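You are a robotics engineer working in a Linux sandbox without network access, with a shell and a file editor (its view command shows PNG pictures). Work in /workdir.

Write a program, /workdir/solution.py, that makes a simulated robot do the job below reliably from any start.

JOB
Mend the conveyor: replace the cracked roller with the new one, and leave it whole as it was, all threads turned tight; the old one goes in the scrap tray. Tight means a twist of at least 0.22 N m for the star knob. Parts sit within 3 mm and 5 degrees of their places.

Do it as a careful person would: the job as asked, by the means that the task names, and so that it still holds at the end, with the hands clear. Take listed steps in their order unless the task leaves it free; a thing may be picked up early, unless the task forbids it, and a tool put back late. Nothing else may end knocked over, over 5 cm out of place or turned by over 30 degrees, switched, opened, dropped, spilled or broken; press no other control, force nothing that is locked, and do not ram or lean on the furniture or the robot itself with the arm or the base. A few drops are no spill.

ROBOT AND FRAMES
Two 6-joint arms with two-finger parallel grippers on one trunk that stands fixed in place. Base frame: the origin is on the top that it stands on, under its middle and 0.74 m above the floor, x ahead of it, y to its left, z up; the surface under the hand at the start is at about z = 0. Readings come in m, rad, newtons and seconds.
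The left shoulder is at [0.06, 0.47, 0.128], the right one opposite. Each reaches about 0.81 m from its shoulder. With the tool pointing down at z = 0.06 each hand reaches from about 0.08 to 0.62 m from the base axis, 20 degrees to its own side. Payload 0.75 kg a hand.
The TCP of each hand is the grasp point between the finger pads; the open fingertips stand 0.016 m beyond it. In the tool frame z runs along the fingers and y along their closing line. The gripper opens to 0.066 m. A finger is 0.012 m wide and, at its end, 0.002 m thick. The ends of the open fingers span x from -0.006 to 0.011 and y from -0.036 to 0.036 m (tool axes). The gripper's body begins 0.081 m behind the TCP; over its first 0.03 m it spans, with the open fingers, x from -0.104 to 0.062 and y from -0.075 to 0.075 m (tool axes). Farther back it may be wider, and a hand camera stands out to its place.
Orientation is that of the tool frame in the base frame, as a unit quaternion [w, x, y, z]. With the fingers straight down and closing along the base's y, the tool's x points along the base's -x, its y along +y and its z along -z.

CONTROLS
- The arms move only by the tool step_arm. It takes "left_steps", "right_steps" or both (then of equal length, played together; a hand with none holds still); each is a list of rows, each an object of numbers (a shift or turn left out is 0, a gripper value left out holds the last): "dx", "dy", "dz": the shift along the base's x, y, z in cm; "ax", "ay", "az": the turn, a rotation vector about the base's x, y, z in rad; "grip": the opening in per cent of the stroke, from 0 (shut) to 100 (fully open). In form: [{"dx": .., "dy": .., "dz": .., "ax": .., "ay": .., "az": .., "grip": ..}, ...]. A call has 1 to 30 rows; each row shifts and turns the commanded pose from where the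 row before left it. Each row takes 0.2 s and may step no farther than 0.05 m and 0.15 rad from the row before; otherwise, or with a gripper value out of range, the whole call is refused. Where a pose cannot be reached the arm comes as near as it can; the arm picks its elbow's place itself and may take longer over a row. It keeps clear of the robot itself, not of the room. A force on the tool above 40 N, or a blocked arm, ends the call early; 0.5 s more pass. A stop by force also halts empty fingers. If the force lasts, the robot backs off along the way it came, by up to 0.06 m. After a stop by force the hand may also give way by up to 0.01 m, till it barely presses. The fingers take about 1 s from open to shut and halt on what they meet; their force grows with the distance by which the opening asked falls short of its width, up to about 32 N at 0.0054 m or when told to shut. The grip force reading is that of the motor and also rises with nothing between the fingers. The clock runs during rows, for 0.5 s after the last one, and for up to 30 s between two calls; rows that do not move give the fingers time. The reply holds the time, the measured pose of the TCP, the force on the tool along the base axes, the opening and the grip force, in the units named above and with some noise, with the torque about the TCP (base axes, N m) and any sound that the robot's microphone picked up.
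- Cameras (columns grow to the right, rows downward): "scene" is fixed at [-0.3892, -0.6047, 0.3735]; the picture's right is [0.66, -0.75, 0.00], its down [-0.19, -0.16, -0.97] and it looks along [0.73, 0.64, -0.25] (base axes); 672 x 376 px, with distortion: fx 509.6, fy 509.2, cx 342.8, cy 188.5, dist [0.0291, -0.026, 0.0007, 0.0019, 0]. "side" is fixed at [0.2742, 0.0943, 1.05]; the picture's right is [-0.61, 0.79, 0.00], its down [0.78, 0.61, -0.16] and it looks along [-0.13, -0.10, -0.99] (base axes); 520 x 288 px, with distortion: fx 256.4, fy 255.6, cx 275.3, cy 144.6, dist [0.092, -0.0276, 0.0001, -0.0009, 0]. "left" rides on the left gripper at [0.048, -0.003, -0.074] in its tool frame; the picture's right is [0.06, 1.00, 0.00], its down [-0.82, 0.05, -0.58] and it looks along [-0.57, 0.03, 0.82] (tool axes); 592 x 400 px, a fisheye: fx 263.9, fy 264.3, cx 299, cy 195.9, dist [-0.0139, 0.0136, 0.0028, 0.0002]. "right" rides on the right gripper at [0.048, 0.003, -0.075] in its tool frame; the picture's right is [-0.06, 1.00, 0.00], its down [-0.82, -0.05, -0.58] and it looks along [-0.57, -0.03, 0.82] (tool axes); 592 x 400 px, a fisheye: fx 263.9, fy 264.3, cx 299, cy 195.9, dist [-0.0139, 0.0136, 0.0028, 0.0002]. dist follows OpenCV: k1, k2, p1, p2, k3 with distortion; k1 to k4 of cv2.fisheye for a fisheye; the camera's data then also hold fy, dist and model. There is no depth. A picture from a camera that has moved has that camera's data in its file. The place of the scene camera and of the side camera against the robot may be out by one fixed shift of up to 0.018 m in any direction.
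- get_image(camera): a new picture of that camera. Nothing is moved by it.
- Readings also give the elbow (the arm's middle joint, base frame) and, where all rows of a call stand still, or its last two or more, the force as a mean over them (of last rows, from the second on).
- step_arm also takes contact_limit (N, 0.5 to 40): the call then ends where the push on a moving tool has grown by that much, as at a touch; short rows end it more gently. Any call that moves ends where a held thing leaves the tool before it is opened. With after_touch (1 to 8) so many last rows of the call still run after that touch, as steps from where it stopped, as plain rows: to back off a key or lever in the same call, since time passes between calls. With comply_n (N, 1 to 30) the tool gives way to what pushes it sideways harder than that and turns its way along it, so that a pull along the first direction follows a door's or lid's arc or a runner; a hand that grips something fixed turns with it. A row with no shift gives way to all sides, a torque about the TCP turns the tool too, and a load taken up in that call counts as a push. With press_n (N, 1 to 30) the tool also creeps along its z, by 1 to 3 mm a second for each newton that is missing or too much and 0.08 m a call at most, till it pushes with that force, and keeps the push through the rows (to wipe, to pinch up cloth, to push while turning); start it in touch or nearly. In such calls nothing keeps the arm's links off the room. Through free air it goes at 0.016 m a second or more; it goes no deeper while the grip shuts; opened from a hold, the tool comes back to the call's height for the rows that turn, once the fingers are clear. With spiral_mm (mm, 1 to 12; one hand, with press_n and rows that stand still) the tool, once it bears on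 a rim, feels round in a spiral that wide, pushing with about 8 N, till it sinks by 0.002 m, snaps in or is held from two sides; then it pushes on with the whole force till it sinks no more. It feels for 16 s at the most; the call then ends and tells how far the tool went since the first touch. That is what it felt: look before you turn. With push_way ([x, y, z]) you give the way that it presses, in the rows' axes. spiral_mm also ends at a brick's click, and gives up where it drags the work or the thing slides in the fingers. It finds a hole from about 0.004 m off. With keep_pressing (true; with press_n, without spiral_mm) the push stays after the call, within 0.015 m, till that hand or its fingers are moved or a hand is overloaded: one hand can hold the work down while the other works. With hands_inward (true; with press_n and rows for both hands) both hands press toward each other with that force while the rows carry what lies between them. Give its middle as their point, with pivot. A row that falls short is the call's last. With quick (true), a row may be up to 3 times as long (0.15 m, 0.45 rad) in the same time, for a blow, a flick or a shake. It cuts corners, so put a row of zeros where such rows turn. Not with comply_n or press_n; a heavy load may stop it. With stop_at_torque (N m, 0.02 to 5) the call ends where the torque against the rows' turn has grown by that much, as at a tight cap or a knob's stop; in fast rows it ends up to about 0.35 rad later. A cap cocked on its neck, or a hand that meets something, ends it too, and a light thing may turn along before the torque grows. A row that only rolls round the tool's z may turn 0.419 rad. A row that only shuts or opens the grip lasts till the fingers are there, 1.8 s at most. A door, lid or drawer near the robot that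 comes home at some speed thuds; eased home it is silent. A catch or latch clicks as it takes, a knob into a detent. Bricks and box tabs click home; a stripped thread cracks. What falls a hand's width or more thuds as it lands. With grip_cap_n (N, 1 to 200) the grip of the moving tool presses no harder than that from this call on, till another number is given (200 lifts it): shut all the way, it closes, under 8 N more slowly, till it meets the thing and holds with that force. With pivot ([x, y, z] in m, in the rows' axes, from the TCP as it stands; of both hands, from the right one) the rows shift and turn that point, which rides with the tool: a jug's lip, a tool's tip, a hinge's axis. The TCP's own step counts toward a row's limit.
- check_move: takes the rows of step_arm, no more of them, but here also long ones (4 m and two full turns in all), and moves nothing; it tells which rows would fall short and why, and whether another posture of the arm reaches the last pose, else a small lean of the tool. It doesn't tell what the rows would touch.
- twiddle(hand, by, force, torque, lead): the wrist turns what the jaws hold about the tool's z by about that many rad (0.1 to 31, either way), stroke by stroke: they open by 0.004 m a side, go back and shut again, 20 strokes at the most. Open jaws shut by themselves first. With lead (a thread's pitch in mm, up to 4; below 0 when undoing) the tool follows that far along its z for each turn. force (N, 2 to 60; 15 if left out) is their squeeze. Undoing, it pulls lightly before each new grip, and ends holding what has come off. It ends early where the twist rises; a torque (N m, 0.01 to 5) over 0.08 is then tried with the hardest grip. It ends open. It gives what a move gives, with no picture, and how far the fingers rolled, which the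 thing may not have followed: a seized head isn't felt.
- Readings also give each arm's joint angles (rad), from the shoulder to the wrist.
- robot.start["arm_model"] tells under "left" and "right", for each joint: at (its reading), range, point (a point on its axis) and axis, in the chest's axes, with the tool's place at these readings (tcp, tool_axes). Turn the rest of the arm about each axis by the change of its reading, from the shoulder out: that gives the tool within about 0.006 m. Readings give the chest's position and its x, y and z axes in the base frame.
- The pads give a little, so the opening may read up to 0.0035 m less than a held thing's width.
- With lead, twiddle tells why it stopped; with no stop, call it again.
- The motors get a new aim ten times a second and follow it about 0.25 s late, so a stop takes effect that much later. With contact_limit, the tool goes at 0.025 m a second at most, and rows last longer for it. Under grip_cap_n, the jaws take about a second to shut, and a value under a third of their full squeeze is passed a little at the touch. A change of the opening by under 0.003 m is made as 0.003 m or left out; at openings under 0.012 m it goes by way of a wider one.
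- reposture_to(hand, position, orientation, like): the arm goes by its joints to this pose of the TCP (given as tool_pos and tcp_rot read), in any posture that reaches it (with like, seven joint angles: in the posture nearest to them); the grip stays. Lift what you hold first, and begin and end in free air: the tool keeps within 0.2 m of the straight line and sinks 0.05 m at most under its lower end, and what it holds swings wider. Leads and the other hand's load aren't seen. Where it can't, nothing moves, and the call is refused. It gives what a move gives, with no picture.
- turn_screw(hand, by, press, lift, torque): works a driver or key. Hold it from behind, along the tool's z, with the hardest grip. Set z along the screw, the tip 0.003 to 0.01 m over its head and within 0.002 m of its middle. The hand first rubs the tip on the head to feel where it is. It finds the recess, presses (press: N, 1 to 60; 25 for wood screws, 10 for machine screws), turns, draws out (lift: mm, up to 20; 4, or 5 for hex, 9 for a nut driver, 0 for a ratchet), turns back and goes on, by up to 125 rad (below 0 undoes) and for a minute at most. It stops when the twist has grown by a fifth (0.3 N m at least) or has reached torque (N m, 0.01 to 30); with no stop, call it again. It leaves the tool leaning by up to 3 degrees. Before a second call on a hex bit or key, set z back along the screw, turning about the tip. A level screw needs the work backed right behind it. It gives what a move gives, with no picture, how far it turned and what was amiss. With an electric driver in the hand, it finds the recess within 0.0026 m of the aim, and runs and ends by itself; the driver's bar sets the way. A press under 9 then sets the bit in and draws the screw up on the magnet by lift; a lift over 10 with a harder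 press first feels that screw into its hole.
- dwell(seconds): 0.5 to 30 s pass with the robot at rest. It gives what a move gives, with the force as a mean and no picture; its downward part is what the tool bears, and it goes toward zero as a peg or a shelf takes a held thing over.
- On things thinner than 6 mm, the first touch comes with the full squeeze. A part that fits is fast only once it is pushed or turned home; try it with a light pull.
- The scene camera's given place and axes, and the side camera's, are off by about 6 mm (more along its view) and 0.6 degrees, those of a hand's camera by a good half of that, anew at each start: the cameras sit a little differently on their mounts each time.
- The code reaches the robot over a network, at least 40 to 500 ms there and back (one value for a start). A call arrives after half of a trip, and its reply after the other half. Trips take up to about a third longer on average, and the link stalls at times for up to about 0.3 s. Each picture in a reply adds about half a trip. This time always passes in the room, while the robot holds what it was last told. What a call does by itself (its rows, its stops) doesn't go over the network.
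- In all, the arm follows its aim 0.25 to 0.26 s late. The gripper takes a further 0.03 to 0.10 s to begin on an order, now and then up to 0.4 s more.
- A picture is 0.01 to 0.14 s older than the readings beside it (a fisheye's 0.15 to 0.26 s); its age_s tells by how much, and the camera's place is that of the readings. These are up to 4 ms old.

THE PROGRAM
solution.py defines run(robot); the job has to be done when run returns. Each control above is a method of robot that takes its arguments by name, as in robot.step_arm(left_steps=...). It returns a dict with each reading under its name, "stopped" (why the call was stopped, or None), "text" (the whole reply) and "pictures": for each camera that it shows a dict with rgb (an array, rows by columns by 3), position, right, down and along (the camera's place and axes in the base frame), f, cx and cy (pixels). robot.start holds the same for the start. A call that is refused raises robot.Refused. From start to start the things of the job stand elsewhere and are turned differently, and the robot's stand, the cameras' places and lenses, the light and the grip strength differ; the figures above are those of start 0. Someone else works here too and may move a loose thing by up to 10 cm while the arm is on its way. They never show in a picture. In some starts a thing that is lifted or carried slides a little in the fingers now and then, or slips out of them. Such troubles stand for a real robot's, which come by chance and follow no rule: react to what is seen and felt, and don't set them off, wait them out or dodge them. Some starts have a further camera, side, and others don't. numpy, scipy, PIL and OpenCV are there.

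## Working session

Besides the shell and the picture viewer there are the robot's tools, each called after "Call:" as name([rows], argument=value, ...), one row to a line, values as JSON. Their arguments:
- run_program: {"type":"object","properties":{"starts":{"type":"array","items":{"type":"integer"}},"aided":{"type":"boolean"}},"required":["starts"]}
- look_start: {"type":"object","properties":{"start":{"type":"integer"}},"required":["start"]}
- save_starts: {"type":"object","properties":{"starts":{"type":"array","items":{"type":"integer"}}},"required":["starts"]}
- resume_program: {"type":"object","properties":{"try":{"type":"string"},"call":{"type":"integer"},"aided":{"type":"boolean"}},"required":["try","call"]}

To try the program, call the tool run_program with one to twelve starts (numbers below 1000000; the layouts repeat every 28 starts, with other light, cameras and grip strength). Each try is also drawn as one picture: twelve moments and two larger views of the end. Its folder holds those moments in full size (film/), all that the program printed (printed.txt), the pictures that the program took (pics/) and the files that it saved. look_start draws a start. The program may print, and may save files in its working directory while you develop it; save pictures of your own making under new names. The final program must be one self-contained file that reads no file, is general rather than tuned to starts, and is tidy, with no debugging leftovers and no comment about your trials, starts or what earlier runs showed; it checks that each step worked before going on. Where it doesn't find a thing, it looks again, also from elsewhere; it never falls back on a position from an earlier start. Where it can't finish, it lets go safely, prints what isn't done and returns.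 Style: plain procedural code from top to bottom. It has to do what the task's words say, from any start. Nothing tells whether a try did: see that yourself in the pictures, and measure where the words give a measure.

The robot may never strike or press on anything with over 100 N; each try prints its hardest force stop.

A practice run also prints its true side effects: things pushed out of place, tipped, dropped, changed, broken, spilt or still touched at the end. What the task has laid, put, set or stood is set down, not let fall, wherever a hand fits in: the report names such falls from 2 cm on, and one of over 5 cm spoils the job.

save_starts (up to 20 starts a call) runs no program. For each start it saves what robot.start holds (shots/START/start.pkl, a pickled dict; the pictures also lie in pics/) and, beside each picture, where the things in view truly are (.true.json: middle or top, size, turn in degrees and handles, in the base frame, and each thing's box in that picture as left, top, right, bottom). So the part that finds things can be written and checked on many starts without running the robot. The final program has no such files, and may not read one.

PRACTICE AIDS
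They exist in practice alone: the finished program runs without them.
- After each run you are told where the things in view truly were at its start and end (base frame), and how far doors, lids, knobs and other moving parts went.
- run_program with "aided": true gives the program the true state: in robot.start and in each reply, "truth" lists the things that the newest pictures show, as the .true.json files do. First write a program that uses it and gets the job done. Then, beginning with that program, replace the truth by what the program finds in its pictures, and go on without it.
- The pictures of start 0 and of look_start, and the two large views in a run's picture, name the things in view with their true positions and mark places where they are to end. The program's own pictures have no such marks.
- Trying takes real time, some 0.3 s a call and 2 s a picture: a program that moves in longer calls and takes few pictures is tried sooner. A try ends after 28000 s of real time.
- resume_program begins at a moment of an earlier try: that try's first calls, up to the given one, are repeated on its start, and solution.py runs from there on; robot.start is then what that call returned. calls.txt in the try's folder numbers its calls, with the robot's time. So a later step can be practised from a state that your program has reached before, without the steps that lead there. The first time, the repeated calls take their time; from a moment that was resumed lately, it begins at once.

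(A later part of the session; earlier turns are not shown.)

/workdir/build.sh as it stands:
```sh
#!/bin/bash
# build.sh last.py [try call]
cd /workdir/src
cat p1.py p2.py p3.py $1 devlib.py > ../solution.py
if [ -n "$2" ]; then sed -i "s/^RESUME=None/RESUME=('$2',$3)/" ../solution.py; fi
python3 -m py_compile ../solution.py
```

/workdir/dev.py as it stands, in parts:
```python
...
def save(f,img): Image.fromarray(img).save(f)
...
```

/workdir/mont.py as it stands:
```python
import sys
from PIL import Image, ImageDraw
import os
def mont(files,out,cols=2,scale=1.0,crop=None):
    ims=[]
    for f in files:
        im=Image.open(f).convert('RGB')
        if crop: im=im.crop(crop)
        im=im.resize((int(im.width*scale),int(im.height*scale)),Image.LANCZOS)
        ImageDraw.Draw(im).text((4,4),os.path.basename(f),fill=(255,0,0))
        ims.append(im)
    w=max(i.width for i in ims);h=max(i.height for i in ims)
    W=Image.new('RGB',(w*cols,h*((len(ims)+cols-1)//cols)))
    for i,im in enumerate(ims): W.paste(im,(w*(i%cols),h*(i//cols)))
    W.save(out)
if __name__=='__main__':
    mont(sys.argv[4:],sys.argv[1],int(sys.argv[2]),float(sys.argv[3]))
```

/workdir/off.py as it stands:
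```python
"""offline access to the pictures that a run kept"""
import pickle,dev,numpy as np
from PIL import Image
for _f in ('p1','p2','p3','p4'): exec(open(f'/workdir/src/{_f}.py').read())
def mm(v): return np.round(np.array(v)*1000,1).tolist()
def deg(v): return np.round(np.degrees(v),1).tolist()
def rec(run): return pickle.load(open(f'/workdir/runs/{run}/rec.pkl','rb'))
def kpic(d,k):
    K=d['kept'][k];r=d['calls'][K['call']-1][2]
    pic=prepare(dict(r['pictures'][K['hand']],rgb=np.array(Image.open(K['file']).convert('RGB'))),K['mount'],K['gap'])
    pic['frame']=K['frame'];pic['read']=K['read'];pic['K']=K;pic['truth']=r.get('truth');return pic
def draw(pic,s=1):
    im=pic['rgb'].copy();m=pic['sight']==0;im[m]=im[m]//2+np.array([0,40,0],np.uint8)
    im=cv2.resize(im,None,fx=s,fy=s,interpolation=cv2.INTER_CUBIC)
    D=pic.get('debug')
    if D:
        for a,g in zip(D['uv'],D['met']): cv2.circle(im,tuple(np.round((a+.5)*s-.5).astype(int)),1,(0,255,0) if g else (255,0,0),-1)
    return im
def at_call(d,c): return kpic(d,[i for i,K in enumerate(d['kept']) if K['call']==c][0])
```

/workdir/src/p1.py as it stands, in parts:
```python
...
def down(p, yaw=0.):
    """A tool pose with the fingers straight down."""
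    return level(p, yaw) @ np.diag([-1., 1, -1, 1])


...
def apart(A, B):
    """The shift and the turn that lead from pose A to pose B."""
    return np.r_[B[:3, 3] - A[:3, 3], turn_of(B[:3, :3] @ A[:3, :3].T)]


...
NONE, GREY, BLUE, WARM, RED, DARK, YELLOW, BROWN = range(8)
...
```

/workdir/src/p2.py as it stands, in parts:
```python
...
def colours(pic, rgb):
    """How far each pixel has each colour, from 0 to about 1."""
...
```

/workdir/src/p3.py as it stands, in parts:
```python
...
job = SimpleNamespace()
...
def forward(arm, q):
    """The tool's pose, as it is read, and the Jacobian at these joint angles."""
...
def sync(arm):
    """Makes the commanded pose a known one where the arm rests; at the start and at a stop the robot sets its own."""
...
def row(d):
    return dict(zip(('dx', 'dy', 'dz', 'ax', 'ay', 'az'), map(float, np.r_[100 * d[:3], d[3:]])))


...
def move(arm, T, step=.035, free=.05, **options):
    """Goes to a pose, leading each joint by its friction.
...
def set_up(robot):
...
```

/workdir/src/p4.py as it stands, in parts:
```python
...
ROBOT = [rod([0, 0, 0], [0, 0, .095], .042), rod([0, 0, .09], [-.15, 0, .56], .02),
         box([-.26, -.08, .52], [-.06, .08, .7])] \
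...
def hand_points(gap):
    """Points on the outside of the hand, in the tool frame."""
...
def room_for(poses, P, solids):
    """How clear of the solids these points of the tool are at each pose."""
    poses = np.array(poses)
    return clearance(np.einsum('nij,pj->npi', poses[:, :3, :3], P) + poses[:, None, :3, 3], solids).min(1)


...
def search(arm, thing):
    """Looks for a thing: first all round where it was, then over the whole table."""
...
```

```bash
cd /workdir; for r in runs/025_*; do echo == $r; grep -E "TROUBLE|FAILED|FELT|PLACE|SHORT|REFUSED|SOUND" $r/o.txt | cut -c1-170; done; tail -60 runs/025_start100/o.txt | cut -c1-200
```

```text
== runs/025_start100
220 379.0 TROUBLE the fingers do not get round the new roller
235 395.1 TROUBLE the fingers do not get round the new roller
250 411.3 TROUBLE the fingers do not get round the new roller
265 427.5 TROUBLE the fingers do not get round the new roller
280 443.8 TROUBLE the fingers do not get round the new roller
295 460.1 TROUBLE the fingers do not get round the new roller
== runs/025_start101
308 483.0 home FELT near guide -1.4 [-1.0, -1.1, -1.5]
== runs/025_start103
288 514.1 home FELT far guide 0.1 [0.4, 1.1, 0.1]
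== runs/025_start105
== runs/025_start107
== runs/025_start111
== runs/025_start86
== runs/025_start87
== runs/025_start88
311 542.9 home FELT near guide -0.2 [-0.8, -0.4, -0.2]
== runs/025_start89
332 530.8 home FELT far knob 2.1 [0.6, -3.4, 2.2]
== runs/025_start90
== runs/025_start98
213 371.4 choose 3 of 54 cost 0.036 room 15.9 stretch 177.3 lean [0.0, 0.0]
216 375.1   settle [-0.3, 0.3, 1.4] [0.2, -0.0, -0.1] 2
220 379.0   settle [0.4, 0.2, -23.5] [0.1, -0.3, -0.1] 2
220 379.0 TROUBLE the fingers do not get round the new roller
220 379.0 ===== put_in new roller
223 383.7 choose 3 of 54 cost 0.036 room 15.9 stretch 177.3 lean [0.0, 0.0]
224 384.6 travel right cost 0.0 [[211.2, -415.8, 146.7], [211.3, -417.6, 109.0]]
226 385.9 look new roller 0.99 [-1.3, -2.0, -0.3] [0.5, 0.9, -0.4] False
227 387.4 choose 3 of 54 cost 0.037 room 14.2 stretch 175.6 lean [0.0, 0.0]
228 388.3 travel right cost 0.0 [[211.0, -418.7, 108.5], [210.0, -419.5, 69.0]]
230 389.6 look new roller 0.98 [0.9, 1.8, 0.2] [0.5, 0.9, 0.4] False
230 389.6 choose 3 of 54 cost 0.036 room 15.5 stretch 176.9 lean [0.0, 0.0]
231 391.2   settle [-0.3, 0.5, -0.1] [-0.1, 0.1, 0.3] 1
235 395.1   settle [0.1, 0.6, -23.7] [-0.1, 0.1, 0.3] 2
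235 395.1 TROUBLE the fingers do not get round the new roller
235 395.1 ===== put_in new roller
238 399.9 choose 3 of 54 cost 0.036 room 15.5 stretch 176.9 lean [0.0, 0.0]
239 400.8 travel right cost 0.0 [[211.2, -418.3, 146.3], [210.9, -417.7, 109.0]]
241 402.1 look new roller 0.98 [-0.6, -1.6, -0.2] [0.4, 0.8, -0.3] False
242 403.6 choose 3 of 54 cost 0.037 room 14.5 stretch 175.8 lean [0.0, 0.0]
243 404.5 travel right cost 0.0 [[209.2, -416.9, 107.7], [210.3, -419.3, 69.0]]
245 405.8 look new roller 0.98 [0.7, 1.7, 0.3] [0.5, 0.9, 0.3] False
245 405.8 choose 3 of 54 cost 0.036 room 15.6 stretch 177.1 lean [0.0, 0.0]
246 407.4   settle [-0.2, -0.1, -0.2] [-0.1, 0.1, -0.2] 1
250 411.3   settle [0.2, 0.1, -23.4] [-0.0, 0.0, -0.2] 2
250 411.3 TROUBLE the fingers do not get round the new roller
250 411.3 ===== put_in new roller
253 416.0 choose 3 of 54 cost 0.036 room 15.6 stretch 177.1 lean [0.0, 0.0]
254 416.9 travel right cost 0.0 [[212.0, -415.8, 144.9], [211.0, -417.6, 109.0]]
256 418.2 look new roller 1.0 [-0.7, -1.8, -0.6] [0.4, 0.7, -0.3] False
257 419.7 choose 3 of 54 cost 0.037 room 14.5 stretch 175.7 lean [0.0, 0.0]
258 420.7 travel right cost 0.0 [[210.2, -416.4, 108.4], [210.3, -419.5, 69.0]]
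260 421.9 look new roller 0.98 [0.6, 1.8, 0.3] [0.6, 1.1, 0.4] False
260 421.9 choose 3 of 54 cost 0.036 room 15.5 stretch 176.8 lean [0.0, 0.0]
261 423.5   settle [0.1, -0.4, 0.3] [0.1, 0.2, 0.2] 1
265 427.5   settle [0.2, -0.3, -24.3] [0.1, 0.2, 0.1] 2
265 427.5 TROUBLE the fingers do not get round the new roller
265 427.5 ===== put_in new roller
268 432.3 choose 3 of 54 cost 0.036 room 15.5 stretch 176.8 lean [0.0, 0.0]
269 433.3 travel right cost 0.0 [[212.5, -414.6, 149.1], [210.8, -417.7, 109.0]]
271 434.5 look new roller 0.99 [-0.7, -1.6, -0.1] [0.5, 0.8, -0.5] False
272 436.1 choose 3 of 54 cost 0.037 room 14.3 stretch 175.7 lean [0.0, 0.0]
273 437.0 travel right cost 0.0 [[210.6, -417.7, 107.4], [210.1, -419.2, 69.0]]
275 438.2 look new roller 0.97 [0.9, 1.6, 0.1] [0.5, 0.9, 0.5] False
275 438.2 choose 3 of 54 cost 0.036 room 15.7 stretch 177.0 lean [0.0, 0.0]
276 439.9   settle [0.3, 0.2, 0.4] [0.1, -0.2, 0.1] 1
280 443.8   settle [0.6, -0.4, -24.3] [0.1, -0.2, 0.0] 2
280 443.8 TROUBLE the fingers do not get round the new roller
280 443.8 ===== put_in new roller
283 448.9 choose 3 of 54 cost 0.036 room 15.7 stretch 177.0 lean [0.0, 0.0]
284 449.8 travel right cost 0.0 [[211.5, -414.7, 149.1], [211.0, -417.7, 109.0]]
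286 451.0 look new roller 0.98 [-1.1, -1.8, -0.1] [0.5, 0.9, -0.4] False
287 452.4 choose 3 of 54 cost 0.038 room 14.1 stretch 175.5 lean [0.0, 0.0]
288 453.3 travel right cost 0.0 [[211.1, -418.1, 107.8], [209.9, -419.5, 69.0]]
290 454.6 look new roller 0.97 [1.0, 1.8, 0.1] [0.6, 1.0, 0.4] False
290 454.6 choose 3 of 54 cost 0.036 room 15.5 stretch 176.9 lean [0.0, 0.0]
291 456.2   settle [-0.5, 0.6, -0.6] [-0.0, -0.1, 0.6] 1
295 460.1   settle [-0.2, 0.3, -23.9] [-0.0, -0.2, 0.3] 2
295 460.1 TROUBLE the fingers do not get round the new roller
298 464.6 travel right cost 0.0 [[214.1, -418.0, 146.0], [340.0, -380.0, 270.0]]
```

```bash
cd /workdir && python3 - <<'E'
exec(open('off.py').read())
d=rec('025_start100')
m=d['start']['arm_model']['right'];print(m['range'],m['point'])
for i in range(212,222):
    n,kw,r,f=d['calls'][i]
    print(i+1,n,len(kw.get('right_steps',[])),{k:v for k,v in kw.items() if 'steps' not in k and k not in('position','like','orientation')}, r['right_tool_pos'],r['right_joint angles'],r['right_contact_force'],r['stopped'])
print(d['calls'][217][2]['text'][:1500])
E
python3 mont.py v/m.png 2 1 $(ls runs/025_start100/pics/*right.png | tail -2) ; ls runs/025_start100/film
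```

```text
[[-3.05433, 3.05433], [-1.81514, 1.22173], [0.0, 0.0], [0.03491, 3.10669], [-3.05433, 3.05433], [-1.8326, 2.19911], [-3.05433, 3.05433]] [[0.06, -0.47, -0.048], [0.06, -0.47, 0.0], [0.06, -0.47, 0.0], [0.0744, -0.463, 0.3055], [0.2529, -0.377, 0.3328], [0.3421, -0.334, 0.3465], [0.3409, -0.3345, 0.2418]]
00_0s.png
01_46s.png
02_67s.png
03_92s.png
04_118s.png
05_140s.png
06_184s.png
07_216s.png
08_267s.png
09_334s.png
10_391s.png
11_467s.pngTraceback (most recent call last):
  File "<stdin>", line 6, in <module>
KeyError: 'right_tool_pos'
```

View /workdir/runs/025_start100/film.png

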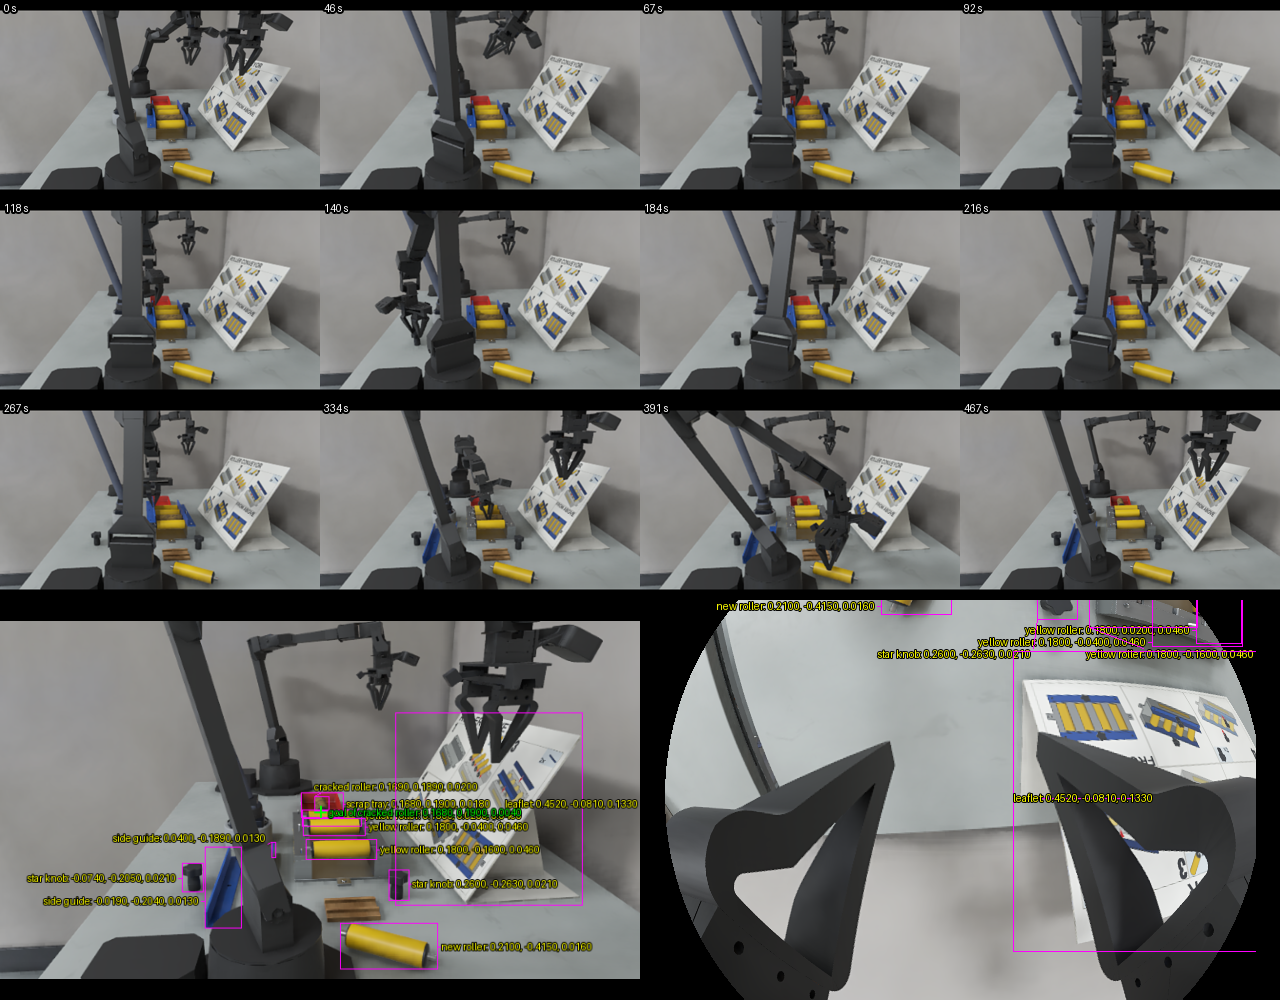

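```bash
cd /workdir && python3 - <<'E'
exec(open('off.py').read())
d=rec('025_start100')
for i in range(212,222):
    n,kw,r,f=d['calls'][i]
    print(i+1,n,len(kw.get('right_steps',[])),{k:v for k,v in kw.items() if 'steps' not in k and k not in('position','like','orientation')}, r.get('right_tool_pos'),r.get('right_joint angles'),r.get('right_contact_force'),r.get('stopped'))
print(d['calls'][216][2]['text'][:1500])
print(d['calls'][217][2]['text'][:1500])
E
cat src/x3.py; grep -h "choose" runs/023_start72/o.txt | tail -22; ls runs | grep start16
```

```text
213 get_image 0 {'camera': 'right'} None None None None
214 step_arm 3 {} [0.2082, -0.4187, 0.0497] [0.377, -0.525, 0.0, 2.693, -0.042, 0.937, 0.899] [0.8, -1.4, 1.8] None
215 step_arm 2 {} [0.2119, -0.4182, 0.0552] [0.374, -0.543, 0.0, 2.681, -0.044, 0.948, 0.901] [0.9, 0.6, -3.4] None
216 step_arm 2 {} [0.2099, -0.4192, 0.0499] [0.375, -0.525, 0.0, 2.691, -0.047, 0.935, 0.901] [0.0, 0.6, 1.9] None
217 step_arm 5 {'contact_limit': 25} [0.2093, -0.4193, 0.049] [0.375, -0.524, 0.0, 2.693, -0.045, 0.93, 0.901] [0.1, 0.7, 1.6] None
218 step_arm 2 {} [0.2092, -0.4191, 0.0481] [0.375, -0.518, 0.0, 2.695, -0.045, 0.927, 0.901] [-0.1, -0.5, 1.3] None
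219 step_arm 2 {} [0.2091, -0.4191, 0.048] [0.375, -0.518, 0.0, 2.695, -0.045, 0.927, 0.899] [0.1, 1.0, 0.8] None
220 step_arm 2 {} [0.209, -0.4192, 0.0479] [0.375, -0.518, 0.0, 2.695, -0.045, 0.927, 0.899] [0.2, 0.4, -0.3] None
221 step_arm 3 {} [0.2079, -0.418, 0.07] [0.38, -0.574, 0.0, 2.641, -0.04, 1.047, 0.895] [-0.2, -0.2, -2.8] None
222 step_arm 8 {} [0.2095, -0.4174, 0.1459] [0.386, -0.682, 0.0, 2.429, -0.038, 1.365, 0.883] [0.0, 0.7, -2.9] None
time: 375.9
left_tool_pos: [0.3518, 0.3832, 0.2645]
left_tcp_rot: [0.02, 0.032, 0.999, 0.039]
left_contact_force: [-1.8, 0.4, -1.1]
left_ft_torque: [-0.03, -0.07, 0.0]
left_finger_gap: 0.0408
left_grasp_force: 0.0
left_joint angles: [0.344, -0.187, 0.0, 1.658, -0.086, 1.656, 0.272]
left_elbow: [0.063, 0.4689, 0.434]
right_tool_pos: [0.2093, -0.4193, 0.049]
right_tcp_rot: [0.028, 0.247, 0.969, -0.003]
right_contact_force: [0.1, 0.7, 1.6]
right_ft_torque: [-0.05, 0.08, 0.01]
right_finger_gap: 0.0411
right_grasp_force: 0.0
right_joint angles: [0.375, -0.524, 0.0, 2.693, -0.045, 0.93, 0.901]
right_elbow: [-0.031, -0.5059, 0.418]
right hand out of reach, approached as far as the arm can: row 1 (row 1: the arm would meet the robot's body; short by 0.005 m and 0.0 rad)
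right joints allow a turn about the tool's z of: [0.0, -1.396]
chest position: [-0.0, 0.0002, 0.1281]
chest axes: [[1.0, 0.0, 0.0], [0.0, 1.0, 0.0], [0.0, 0.0, 1.0]]
time: 377.0
left_tool_pos: [0.3519, 0.3833, 0.2646]
left_tcp_rot: [0.02, 0.032, 0.999, 0.039]
left_contact_force: [-0.7, 0.8, 0.6]
left_ft_torque: [0.01, -0.05, -0.02]
left_finger_gap: 0.0408
left_grasp_force: 0.1
left_joint angles: [0.344, -0.187, 0.0, 1.658, -0.086, 1.656, 0.272]
left_elbow: [0.063, 0.4689, 0.434]
right_tool_pos: [0.2092, -0.4191, 0.0481]
right_tcp_rot: [0.027, 0.247, 0.969, -0.003]
right_contact_force: [-0.1, -0.5, 1.3]
right_ft_torque: [-0.06, 0.08, 0.0]
right_finger_gap: 0.0411
right_grasp_force: 0.1
right_joint angles: [0.375, -0.518, 0.0, 2.695, -0.045, 0.927, 0.901]
right_elbow: [-0.03, -0.506, 0.4179]
right joints allow a turn about the tool's z of: [0.0, -1.396]
chest position: [-0.0, 0.0002, 0.1281]
chest axes: [[1.0, 0.0, 0.0], [0.0, 1.0, 0.0], [0.0, 0.0, 1.0]]

def run(robot):
    set_up(robot)
    arm=job.arms['right']
    sync(arm);move(arm,down([.15,-.3,.2]));sync(arm)
    import time
    out=[]
    for z in (.04,.13):
      for yaw in np.radians([0,45,90,135,-45,-90,-135]):
        for x in np.arange(-.16,.17,.04):
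            way=[forward(arm,arm.aim)[0],down([x,-.28,.2],yaw/2),down([x,-.28,z],yaw)]+[down([x,y,z],yaw) for y in np.arange(-.26,.005,.01)]
            t=time.time()
            r=robot.check_move(right_steps=[row(apart(a,b)) for a,b in zip(way,way[1:])])
            out.append((z,yaw,x,r['text']))
            if len(out)<3: print(round(time.time()-t,2),r.keys(),r['text'][:1500])
    _pk.dump(out,open('probe.pkl','wb'))
687 1001.2 choose 1 of 18 room 12.9 stretch 328.0 lean [2.9, -0.1]
690 1005.2 choose 1 of 18 room 13.0 stretch 328.4 lean [3.1, -0.1]
699 1017.0 choose 0 of 378 room 10.9 stretch 330.7 lean [0.0, 0.0]
703 1020.8 choose 0 of 378 room 8.8 stretch 332.8 lean [0.0, 0.0]
706 1023.2 choose 0 of 378 room 10.5 stretch 330.8 lean [0.0, 0.0]
710 1029.7 choose 0 of 2 room 81.1 stretch 507.8 lean [0.0, 0.0]
714 1034.0 choose 1 of 18 room 6.2 stretch 324.5 lean [-0.0, 0.0]
718 1037.7 choose 1 of 18 room 7.2 stretch 314.8 lean [-0.2, -2.2]
723 1046.2 choose 0 of 2 room 81.1 stretch 507.7 lean [0.0, 0.0]
726 1049.2 choose 1 of 18 room 7.2 stretch 314.4 lean [-0.2, -2.2]
730 1052.6 choose 1 of 18 room 7.2 stretch 316.1 lean [-0.2, -1.6]
735 1061.2 choose 0 of 2 room 81.1 stretch 507.6 lean [0.0, 0.0]
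738 1064.2 choose 1 of 18 room 7.2 stretch 315.7 lean [-0.1, -1.6]
742 1067.8 choose 1 of 18 room 7.2 stretch 317.4 lean [-0.1, -1.2]
747 1076.3 choose 0 of 2 room 81.1 stretch 507.5 lean [0.0, 0.0]
750 1079.3 choose 1 of 18 room 7.2 stretch 317.0 lean [-0.1, -1.2]
754 1082.7 choose 1 of 18 room 7.1 stretch 321.5 lean [-0.1, -0.6]
759 1091.1 choose 0 of 2 room 81.1 stretch 510.2 lean [0.0, 0.0]
762 1094.1 choose 1 of 18 room 7.1 stretch 321.4 lean [-0.1, -0.6]
766 1097.6 choose 1 of 18 room 7.1 stretch 322.4 lean [-0.0, 0.3]
772 1107.6 choose 1 of 18 room 13.2 stretch 328.3 lean [0.3, 0.0]
775 1111.7 choose 1 of 18 room 13.4 stretch 328.7 lean [0.1, 0.1]
016_start16
```

```bash
cd /workdir && for r in runs/025_*; do echo == $r $(awk '$1>40' $r/o.txt | grep -E " spot |STOP" | grep -v "torque\|twist" | cut -c1-100 | head -8 | tr '\n' '|'); done; grep -h " look " runs/025_*/o.txt | awk '{print}' | python3 -c "
import sys,re
for l in sys.stdin:
    v=re.findall(r'\[([^\]]*)\]',l);a=[float(x) for x in v[0].split(',')]
    q=float(l.split('[')[0].split()[-1])
    if max(abs(a[0]),abs(a[1]))>9 or q<.75: print(l.strip())
"
cat > src/x4.py <<'E'

def run(robot):
    set_up(robot)
    arm=job.arms['right']
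    sync(arm);move(arm,down([.3,-.35,.2]));sync(arm)
    out=[]
    for z in (.024,.05,.09,.14):
      for az in np.radians([0,40,90]):
        for yaw in np.radians([0,30,60,90,120,150,-30,-60,-90,-120,-150]):
            def at(r,z,y): return down([.06+r*np.cos(az),-.47+r*np.sin(az),z],az+y)
            way=[forward(arm,arm.aim)[0],at(.3,.2,yaw/2),at(.3,z,yaw)]+[at(r,z,yaw) for r in np.arange(.26,.075,-.007)]
            r=robot.check_move(right_steps=[row(apart(a,b)) for a,b in zip(way,way[1:])])
            out.append((z,az,yaw,r['text'],{k:v for k,v in r.items() if k not in ('text','pictures')}))
    _pk.dump(out,open('probe.pkl','wb'))
E
./build.sh x4.py
```

```text
== runs/025_start100
== runs/025_start101 306 481.0 STOP stopped in row 3 (left hand): it sank and bears again, or is held from two sides; the|
== runs/025_start103 286 511.9 STOP stopped in row 3 (left hand): it sank and bears again, or is held from two sides; the|
== runs/025_start105
== runs/025_start107
== runs/025_start111
== runs/025_start86
== runs/025_start87 382 649.1 spot near knob 0.5 1.0 [28.7, -120.1, 2.1] 33.6|
== runs/025_start88 309 540.6 STOP stopped in row 3 (right hand): it sank and bears again, or is held from two sides; th|
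== runs/025_start89 329 527.5 STOP [-1.5 -3.1 0.8] 0.07|
== runs/025_start90
== runs/025_start98 199 347.6 spot scrap tray 0.61 0.66 [411.5, 303.4, -21.3] 120.1|203 351.8 spot scrap tray 0.57 0.36 [446.9, 290.0, 6.8] 30.9|203 351.8 spot scrap tray 0.55 0.59 [397.5, 249.6, -21.6] 30.6|206 355.6 spot scrap tray 0.45 0.51 [392.4, 256.2, -13.6] 30.5|206 355.6 spot scrap tray 0.41 0 [440.0, 256.0, 0.0] 40.0|206 355.6 spot scrap tray 0.33 0 [420.0, 216.0, 0.0] 70.0|206 355.6 spot scrap tray 0.31 0.07 [433.6, 296.2, 0.8] 79.7|211 366.1 spot scrap tray 0.46 0.07 [400.3, 347.6, -3.2] -4.8|
209 367.6 look new roller 0.98 [-4.7, -11.6, 3.4] [0.6, 1.0, 0.3] False
194 338.9 look scrap tray 0.72 [-5.9, -9.8, -2.8] [-1.7, -0.1, 1.0] False
200 385.1 look scrap tray 0.89 [-5.3, -12.6, -5.7] [-3.5, -2.1, -0.2] False
218 418.7 look new roller 0.71 [3.1, -2.7, 6.9] [0.6, 0.1, -0.7] False
195 384.6 look scrap tray 0.75 [-11.3, -19.0, -0.2] [0.2, -0.0, 0.6] False
191 363.1 look scrap tray 0.7 [-4.5, -2.5, -0.1] [0.4, 0.3, 0.5] True
382 649.1 look near knob 0 [0.0, 0.0, 0.0] [0.0, 0.0, 0.0] True
200 357.4 look new roller 0.96 [-10.8, 2.9, -2.6] [0.0, -0.4, -0.6] False
383 638.9 look near knob 0.92 [-0.5, -10.3, 3.8] [-0.0, -0.2, 46.8] False
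207 383.1 look new roller 0.86 [-11.0, 1.6, -0.8] [0.1, 0.1, 2.9] False
199 347.6 look scrap tray 0.37 [3.7, -12.1, 0.7] [0.8, 0.1, -4.0] False
203 351.8 look scrap tray 0.41 [-15.8, -0.1, -0.9] [-0.1, -0.2, 0.1] False
206 355.6 look scrap tray 0.52 [-14.3, 3.3, -2.8] [-0.9, 1.6, -0.3] True
216 375.8 look scrap tray 0.61 [0.5, 2.6, -3.2] [-1.4, 0.8, -0.7] False
```

Call:
run_program(starts=[0], aided=true)

```text
start 0: the program ran to its end; ended at 11 s after 135 calls; force stops 0; side effects: none; picture: runs/026_start0/film.png
truly, at the start (base frame, m): yellow roller middle [0.23, 0.07, 0.046], turned -90.0 degrees; yellow roller middle [0.23, 0.01, 0.046], turned -90.0 degrees; new roller middle [0.205, -0.339, 0.016], turned -60.0 degrees; yellow roller middle [0.23, -0.11, 0.046], turned -90.0 degrees; side guide middle [0.3, -0.02, 0.063], turned -90.0 degrees; side guide middle [0.16, -0.02, 0.063], turned 90.0 degrees; star knob middle [0.302, -0.021, 0.075], turned -90.0 degrees; star knob middle [0.158, -0.021, 0.075], turned -90.0 degrees; cracked roller middle [0.23, -0.05, 0.046], turned -90.0 degrees; scrap top [0.36, 0.293, 0.004], turned -60.0 degrees; scrap tray middle [0.36, 0.293, 0.018], turned -60.0 degrees; leaflet middle [0.523, -0.06, 0.133], turned -90.0 degrees
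truly, at the end (base frame, m): yellow roller middle [0.23, 0.07, 0.046], turned -90.0 degrees; yellow roller middle [0.23, 0.01, 0.046], turned -90.0 degrees; new roller middle [0.205, -0.339, 0.016], turned -60.0 degrees; yellow roller middle [0.23, -0.11, 0.046], turned -90.0 degrees; side guide middle [0.3, -0.02, 0.063], turned -90.0 degrees; side guide middle [0.16, -0.02, 0.063], turned 90.0 degrees; star knob middle [0.302, -0.021, 0.075], turned -90.0 degrees; star knob middle [0.158, -0.021, 0.075], turned -90.0 degrees; cracked roller middle [0.23, -0.05, 0.046], turned -90.0 degrees; scrap top [0.36, 0.293, 0.004], turned -60.0 degrees; scrap tray middle [0.36, 0.293, 0.018], turned -60.0 degrees; leaflet middle [0.523, -0.06, 0.133], turned -90.0 degrees
real 100 cpu 1 pics 0
```

```bash
cd /workdir && ./build.sh p4.py && python3 - <<'E'
exec(open('off.py').read())
import re
out=pickle.load(open('runs/026_start0/probe.pkl','rb'))
print(out[3][3][:600],out[3][4].keys())
rs=np.arange(.26,.075,-.007)
P=hand_points(.066)
tab={}
for z,az,yaw,t,d in out:
    m=re.search(r'row (\d+)',t)
    k=int(m.group(1)) if m else 99
    r=rs[min(k-3,len(rs)-1)] if k>=3 else -1
    T=down([.06+r*np.cos(az),-.47+r*np.sin(az),z],az+yaw)
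    tab.setdefault((z,round(np.degrees(az))),[]).append((round(r*1000),round(1000*room_for([T],P,ROBOT)[0])))
print([0,30,60,90,120,150,-30,-60,-90,-120,-150])
for k,v in tab.items(): print(k,v)
E
```

```text
right hand would fall short: row 17, 18, 19, 20, 21, 22, 23, 24, 25, 26, 27, 28, 29 (row 17: the arm would meet the robot's body; short by 0.01 m and 0.0 rad; no clear posture reaches the last pose from here) dict_keys(['stopped', 'right hand would fall short', 'truth'])
[0, 30, 60, 90, 120, 150, -30, -60, -90, -120, -150]
(0.024, 0) [(134, 9), (155, 13), (169, 13), (162, 8), (169, 16), (155, -5), (155, 13), (169, 13), (162, 8), (169, 16), (155, -5)]
(0.024, 40) [(134, 9), (155, 13), (176, 19), (169, 15), (176, 22), (155, -5), (155, 13), (176, 19), (169, 15), (176, 22), (148, -11)]
(0.024, 90) [(127, 2), (155, 13), (169, 13), (169, 15), (169, 16), (148, -11), (148, 7), (169, 13), (162, 8), (169, 16), (155, -5)]
(0.05, 0) [(120, -5), (148, 17), (162, 19), (162, 19), (162, 22), (148, -11), (148, 17), (162, 19), (162, 19), (162, 22), (148, -11)]
(0.05, 40) [(120, -5), (141, 11), (169, 25), (169, 25), (169, 28), (148, -11), (148, 17), (169, 25), (169, 25), (169, 28), (141, -17)]
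(0.05, 90) [(120, -5), (148, 17), (162, 19), (162, 19), (162, 22), (134, -22), (134, 8), (162, 19), (162, 19), (162, 22), (148, -11)]
(0.09, 0) [(113, -12), (134, 14), (141, 1), (141, 5), (141, 4), (127, -10), (134, 14), (141, 1), (141, 5), (141, 4), (127, -10)]
(0.09, 40) [(113, -12), (134, 14), (148, 8), (148, 11), (148, 10), (134, -10), (134, 14), (148, 8), (148, 11), (141, 4), (127, -10)]
(0.09, 90) [(113, -12), (134, 14), (148, 8), (148, 11), (134, -3), (113, -10), (120, 0), (141, 1), (148, 11), (141, 4), (127, -10)]
(0.14, 0) [(78, 10), (78, -18), (78, -38), (78, -32), (78, -33), (78, -16), (78, -18), (78, -38), (78, -32), (78, -33), (78, -16)]
(0.14, 40) [(78, 10), (78, -18), (78, -38), (78, -32), (78, -33), (78, -16), (78, -18), (78, -38), (78, -32), (78, -33), (78, -16)]
(0.14, 90) [(78, 10), (78, -18), (78, -38), (78, -32), (78, -33), (78, -16), (78, -18), (78, -38), (78, -32), (78, -33), (78, -16)]
```

```bash
cd /workdir && sed -n '/===== scrap/,/===== put_in new/p' runs/025_start98/o.txt | grep -v "lower\|settle" | cut -c1-170 | tail -32; cat > t23.py <<'E'
exec(open('off.py').read())
import sys
def note(*a): pass
d=rec(sys.argv[1]);ims=[]
for c in map(int,sys.argv[2:]):
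    pic=at_call(d,c)
    h=colours(pic,pic['image'])
    ims.append(np.hstack([draw(pic),(np.clip(h[...,[RED,WARM,BLUE]],0,1)*255).astype(np.uint8)]))
Image.fromarray(np.vstack(ims)).save('v/m.png')
E
python3 t23.py 025_start98 199 203 216
```

```text
196 343.1 travel left cost 0.4 [[224.7, 4.7, 105.0], [318.7, 189.8, 160.0]]
199 347.6 look scrap tray 0.37 [3.7, -12.1, 0.7] [0.8, 0.1, -4.0] False
199 347.6 spot scrap tray 0.61 0.66 [411.5, 303.4, -21.3] 120.1
199 347.6 choose 1 of 2 cost 0.0 room 93.5 stretch 465.4 lean [0.0, 0.0]
200 349.7 travel left cost 0.0 [[317.8, 189.4, 164.5], [326.0, 180.2, 160.0]]
203 351.8 look scrap tray 0.41 [-15.8, -0.1, -0.9] [-0.1, -0.2, 0.1] False
203 351.8 spot scrap tray 0.57 0.36 [446.9, 290.0, 6.8] 30.9
203 351.8 spot scrap tray 0.55 0.59 [397.5, 249.6, -21.6] 30.6
203 351.8 choose 1 of 2 cost 0.0 room 82.3 stretch 484.2 lean [0.0, 0.0]
204 354.1 travel left cost 0.0 [[326.1, 179.0, 164.2], [303.6, 132.6, 160.0]]
206 355.6 locate left 107 0.78 [-3.1, 3.5, -1.2] [0.7, -2.9, 1.4] at [78.8, 100.4, 157.0] roll 0.4
206 355.6 look scrap tray 0.52 [-14.3, 3.3, -2.8] [-0.9, 1.6, -0.3] True
206 355.6 spot scrap tray 0.45 0.51 [392.4, 256.2, -13.6] 30.5
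206 355.6 spot scrap tray 0.41 0 [440.0, 256.0, 0.0] 40.0
206 355.6 spot scrap tray 0.33 0 [420.0, 216.0, 0.0] 70.0
206 355.6 spot scrap tray 0.31 0.07 [433.6, 296.2, 0.8] 79.7
206 355.6 choose 4 of 9 cost 0.049 room 121.0 stretch 480.9 lean [0.0, 0.0]
207 358.4 travel left cost 1.8 [[303.2, 135.6, 240.0], [397.5, 249.6, 240.0]]
211 366.1 spot scrap tray 0.46 0.07 [400.3, 347.6, -3.2] -4.8
211 366.1 spot scrap tray 0.45 0 [356.0, 352.0, 0.0] 0.0
211 366.1 spot scrap tray 0.43 0.76 [395.5, 302.7, -7.1] 121.1
211 366.1 choose 1 of 2 cost 0.005 room 92.9 stretch 461.9 lean [0.0, 0.0]
212 368.3 travel left cost 1.8 [[397.7, 248.3, 240.0], [315.0, 176.2, 240.0]]
216 375.8 look scrap tray 0.61 [0.5, 2.6, -3.2] [-1.4, 0.8, -0.7] False
216 375.8 choose 0 of 18 cost 0.128 room 7.1 stretch 399.3 lean [-0.0, 0.0]
217 377.2 travel left cost 1.2 [[316.2, 177.4, 180.0], [396.1, 305.0, 180.0]]
221 385.9 held cracked roller 76 0.99 [-0.3, 0.1, 0.3] [-0.0, 0.5, -0.1] is [-0.5, 0.1, 8.4]
222 385.9 look scrap tray 0.98 [1.1, -4.6, 0.4] [-1.3, -1.1, 0.5] False
222 385.9 choose 0 of 18 cost 0.13 room 7.3 stretch 404.1 lean [-0.3, 0.5]
228 394.3 laid cracked roller 2.6
231 397.3 in tray 25.6
231 397.3 ===== put_in new roller
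```

View /workdir/v/m.png

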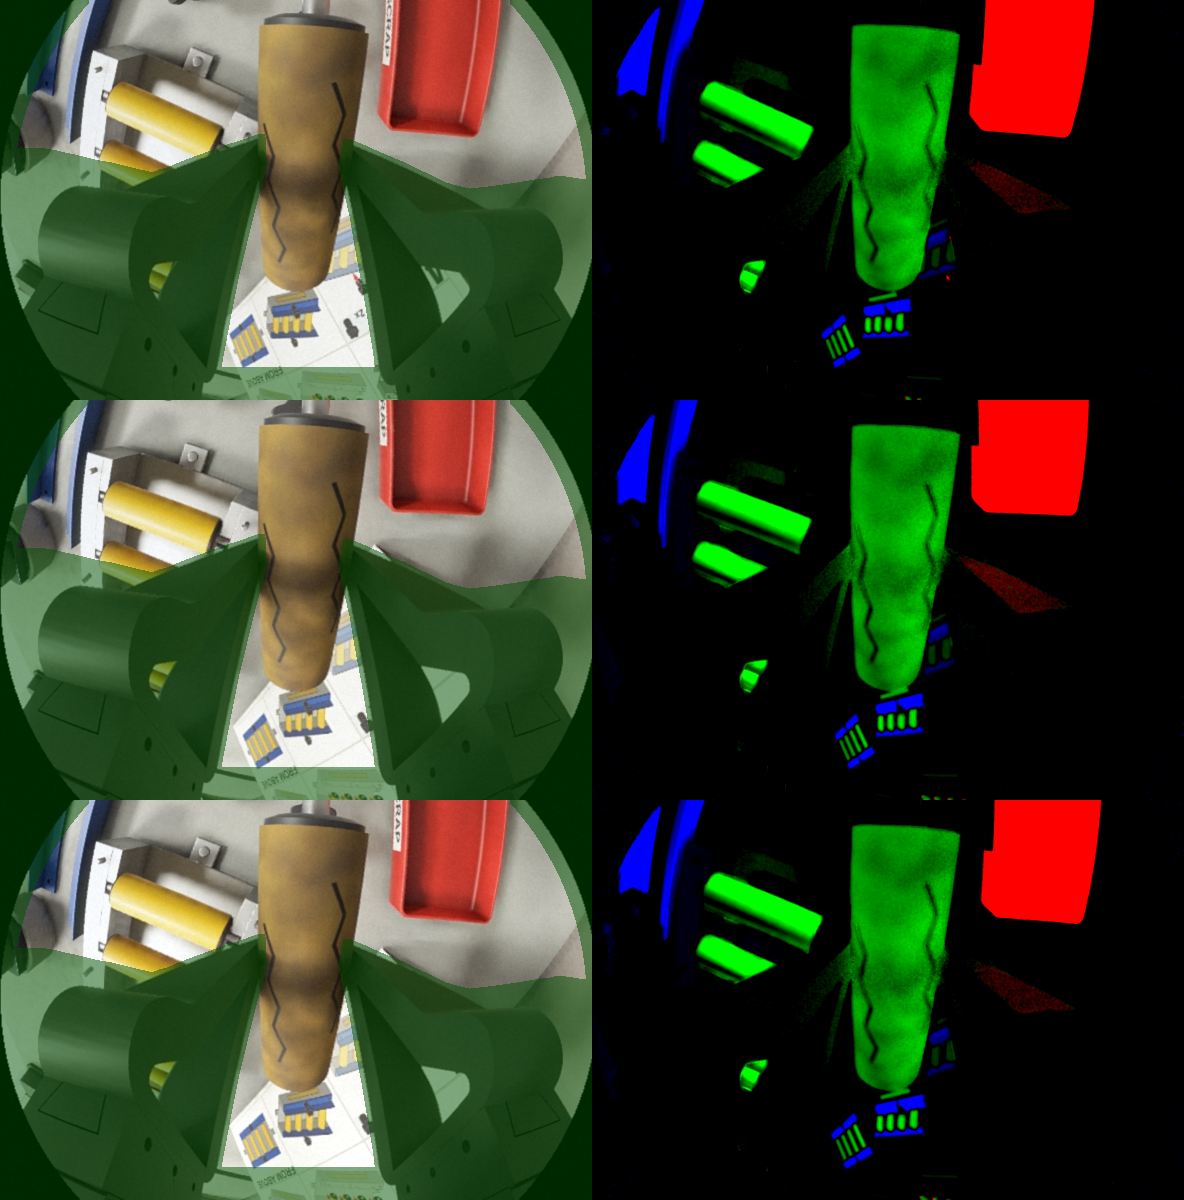

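```bash
cd /workdir && for r in runs/019_start41 runs/023_start66; do echo == $r; grep -B7 -A6 "has left" $r/o.txt | cut -c1-150; done; cat tr.py
```

```text
== runs/019_start41
271 528.3 travel right room 21.9 [[162.6, -102.8, 113.5], [163.8, -101.8, 72.5]]
273 529.8 look near guide 1.0 [-0.3, -0.5, 1.4] [0.3, -0.2, 0.1] False
273 529.8 choose 1 of 2 room 5.7 stretch 393.2 lean [0.0, 0.0]
274 532.4   settle [0.1, -0.5, 0.6] [-0.2, 0.0, 0.1] 1
277 537.7   settle [0.2, 0.2, 1.0] [-0.1, -0.1, 0.4] 2
278 539.2 grasped near guide 3.2 32.1
279 541.6 STOP stopped in row 6 (right hand): the held thing left the tool; the commanded pose is now the measured one [ 0.4  0.  -3.5] -0.03
280 542.8 TROUBLE the near guide has left the fingers
280 542.8 ===== put_in near guide
283 548.2 choose 4 of 9 room 107.5 stretch 440.1 lean [0.0, 0.0]
284 549.3 travel right room 35.6 [[162.1, -103.4, 103.0], [163.4, -115.3, 170.0]]
286 552.9 spot near guide 0.93 1.0 [162.3, -114.9, -0.4] -91.3
286 552.9 choose 1 of 2 room 6.5 stretch 392.5 lean [0.0, 0.0]
287 555.3 travel right room 47.0 [[163.8, -115.7, 172.0], [162.6, -102.9, 114.0]]
== runs/023_start66
62 122.5 pull 5.0 6.0 [ 0.4  0.8 -2.3]
63 123.5 pull 11.0 11.1 [ 0.1  0.8 -2.7]
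64 124.8 choose 4 of 5 room 5.1 stretch 495.8 lean [-0.0, -0.2]
65 125.6 travel right room 28.8 [[208.5, -70.8, 150.0], [151.5, 0.9, 150.0]]
69 131.0 held near knob 44 0.94 [1.8, -0.2, -0.8] [0.4, -0.4, -59.2] is [1.6, 0.6, 44.7]
69 131.0 choose 3 of 5 room 13.5 stretch 496.8 lean [0.4, -0.5]
70 138.3 STOP stopped in row 28 (right hand): the held thing left the tool; the commanded pose is now the measured one [-1.5 -3.3 -0.6] 0.02
72 140.8 TROUBLE the near knob has left the fingers
72 140.8 ===== take_off near knob
75 145.5 choose 4 of 9 room 99.6 stretch 539.1 lean [0.0, 0.0]
76 146.3 travel right room 43.7 [[151.7, 2.4, 109.6], [154.1, 0.6, 170.0]]
78 151.6 spot near knob 0.51 0 [168.0, 20.0, 0.0] 0.0
78 151.6 spot near knob 0.48 0.09 [274.2, -12.3, -2.7] 18.9
78 151.6 spot near knob 0.46 0.05 [275.8, -73.7, -3.3] 15.5
--
329 518.1 choose 1 of 2 room 3.4 stretch 347.3 lean [0.0, 0.0]
331 520.9   settle [-0.0, -0.2, 0.4] [-0.1, -0.1, 0.0] 2
332 523.1   settle [-0.2, 0.3, 0.7] [0.0, 0.1, -0.1] 0
333 524.1 grasped near guide 3.3 33.1
334 525.9 choose 0 of 1 room -0.1 stretch 467.7 lean [0.1, -0.0]
335 526.8 travel right room 20.2 [[164.4, -155.8, 105.0], [224.1, -59.5, 119.3]]
336 529.0 STOP stopped in row 4 (right hand): the held thing left the tool; the commanded pose is now the measured one [ 0.2  0.9 -2.3] -0.01
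337 529.8 TROUBLE the near guide has left the fingers
337 529.8 ===== put_in near guide
340 534.2 choose 4 of 9 room 107.1 stretch 401.2 lean [0.0, 0.0]
341 535.1 travel right room 89.0 [[161.5, -159.6, 160.5], [163.1, -168.0, 170.0]]
343 538.6 spot near guide 0.92 1.0 [167.4, -167.4, -0.0] -86.1
343 538.6 choose 1 of 2 room -0.2 stretch 347.8 lean [0.0, 0.0]
344 540.3 travel right room 45.7 [[161.6, -166.5, 172.3], [166.6, -155.4, 114.0]]
import pickle,sys,numpy as np
d=pickle.load(open(f'runs/{sys.argv[1]}/rec.pkl','rb'));last=None
for k in range(int(sys.argv[3]),int(sys.argv[4])+1):
    n,kw,r,f=d['calls'][k-1]
    if isinstance(r,str): continue
    t=[(x.get('centre'),x['yaw'],x.get('tilt')) for x in r.get('truth',[]) if x['name']==sys.argv[2]]
    if t and t!=last: print(k,n[:4],t);last=t
```

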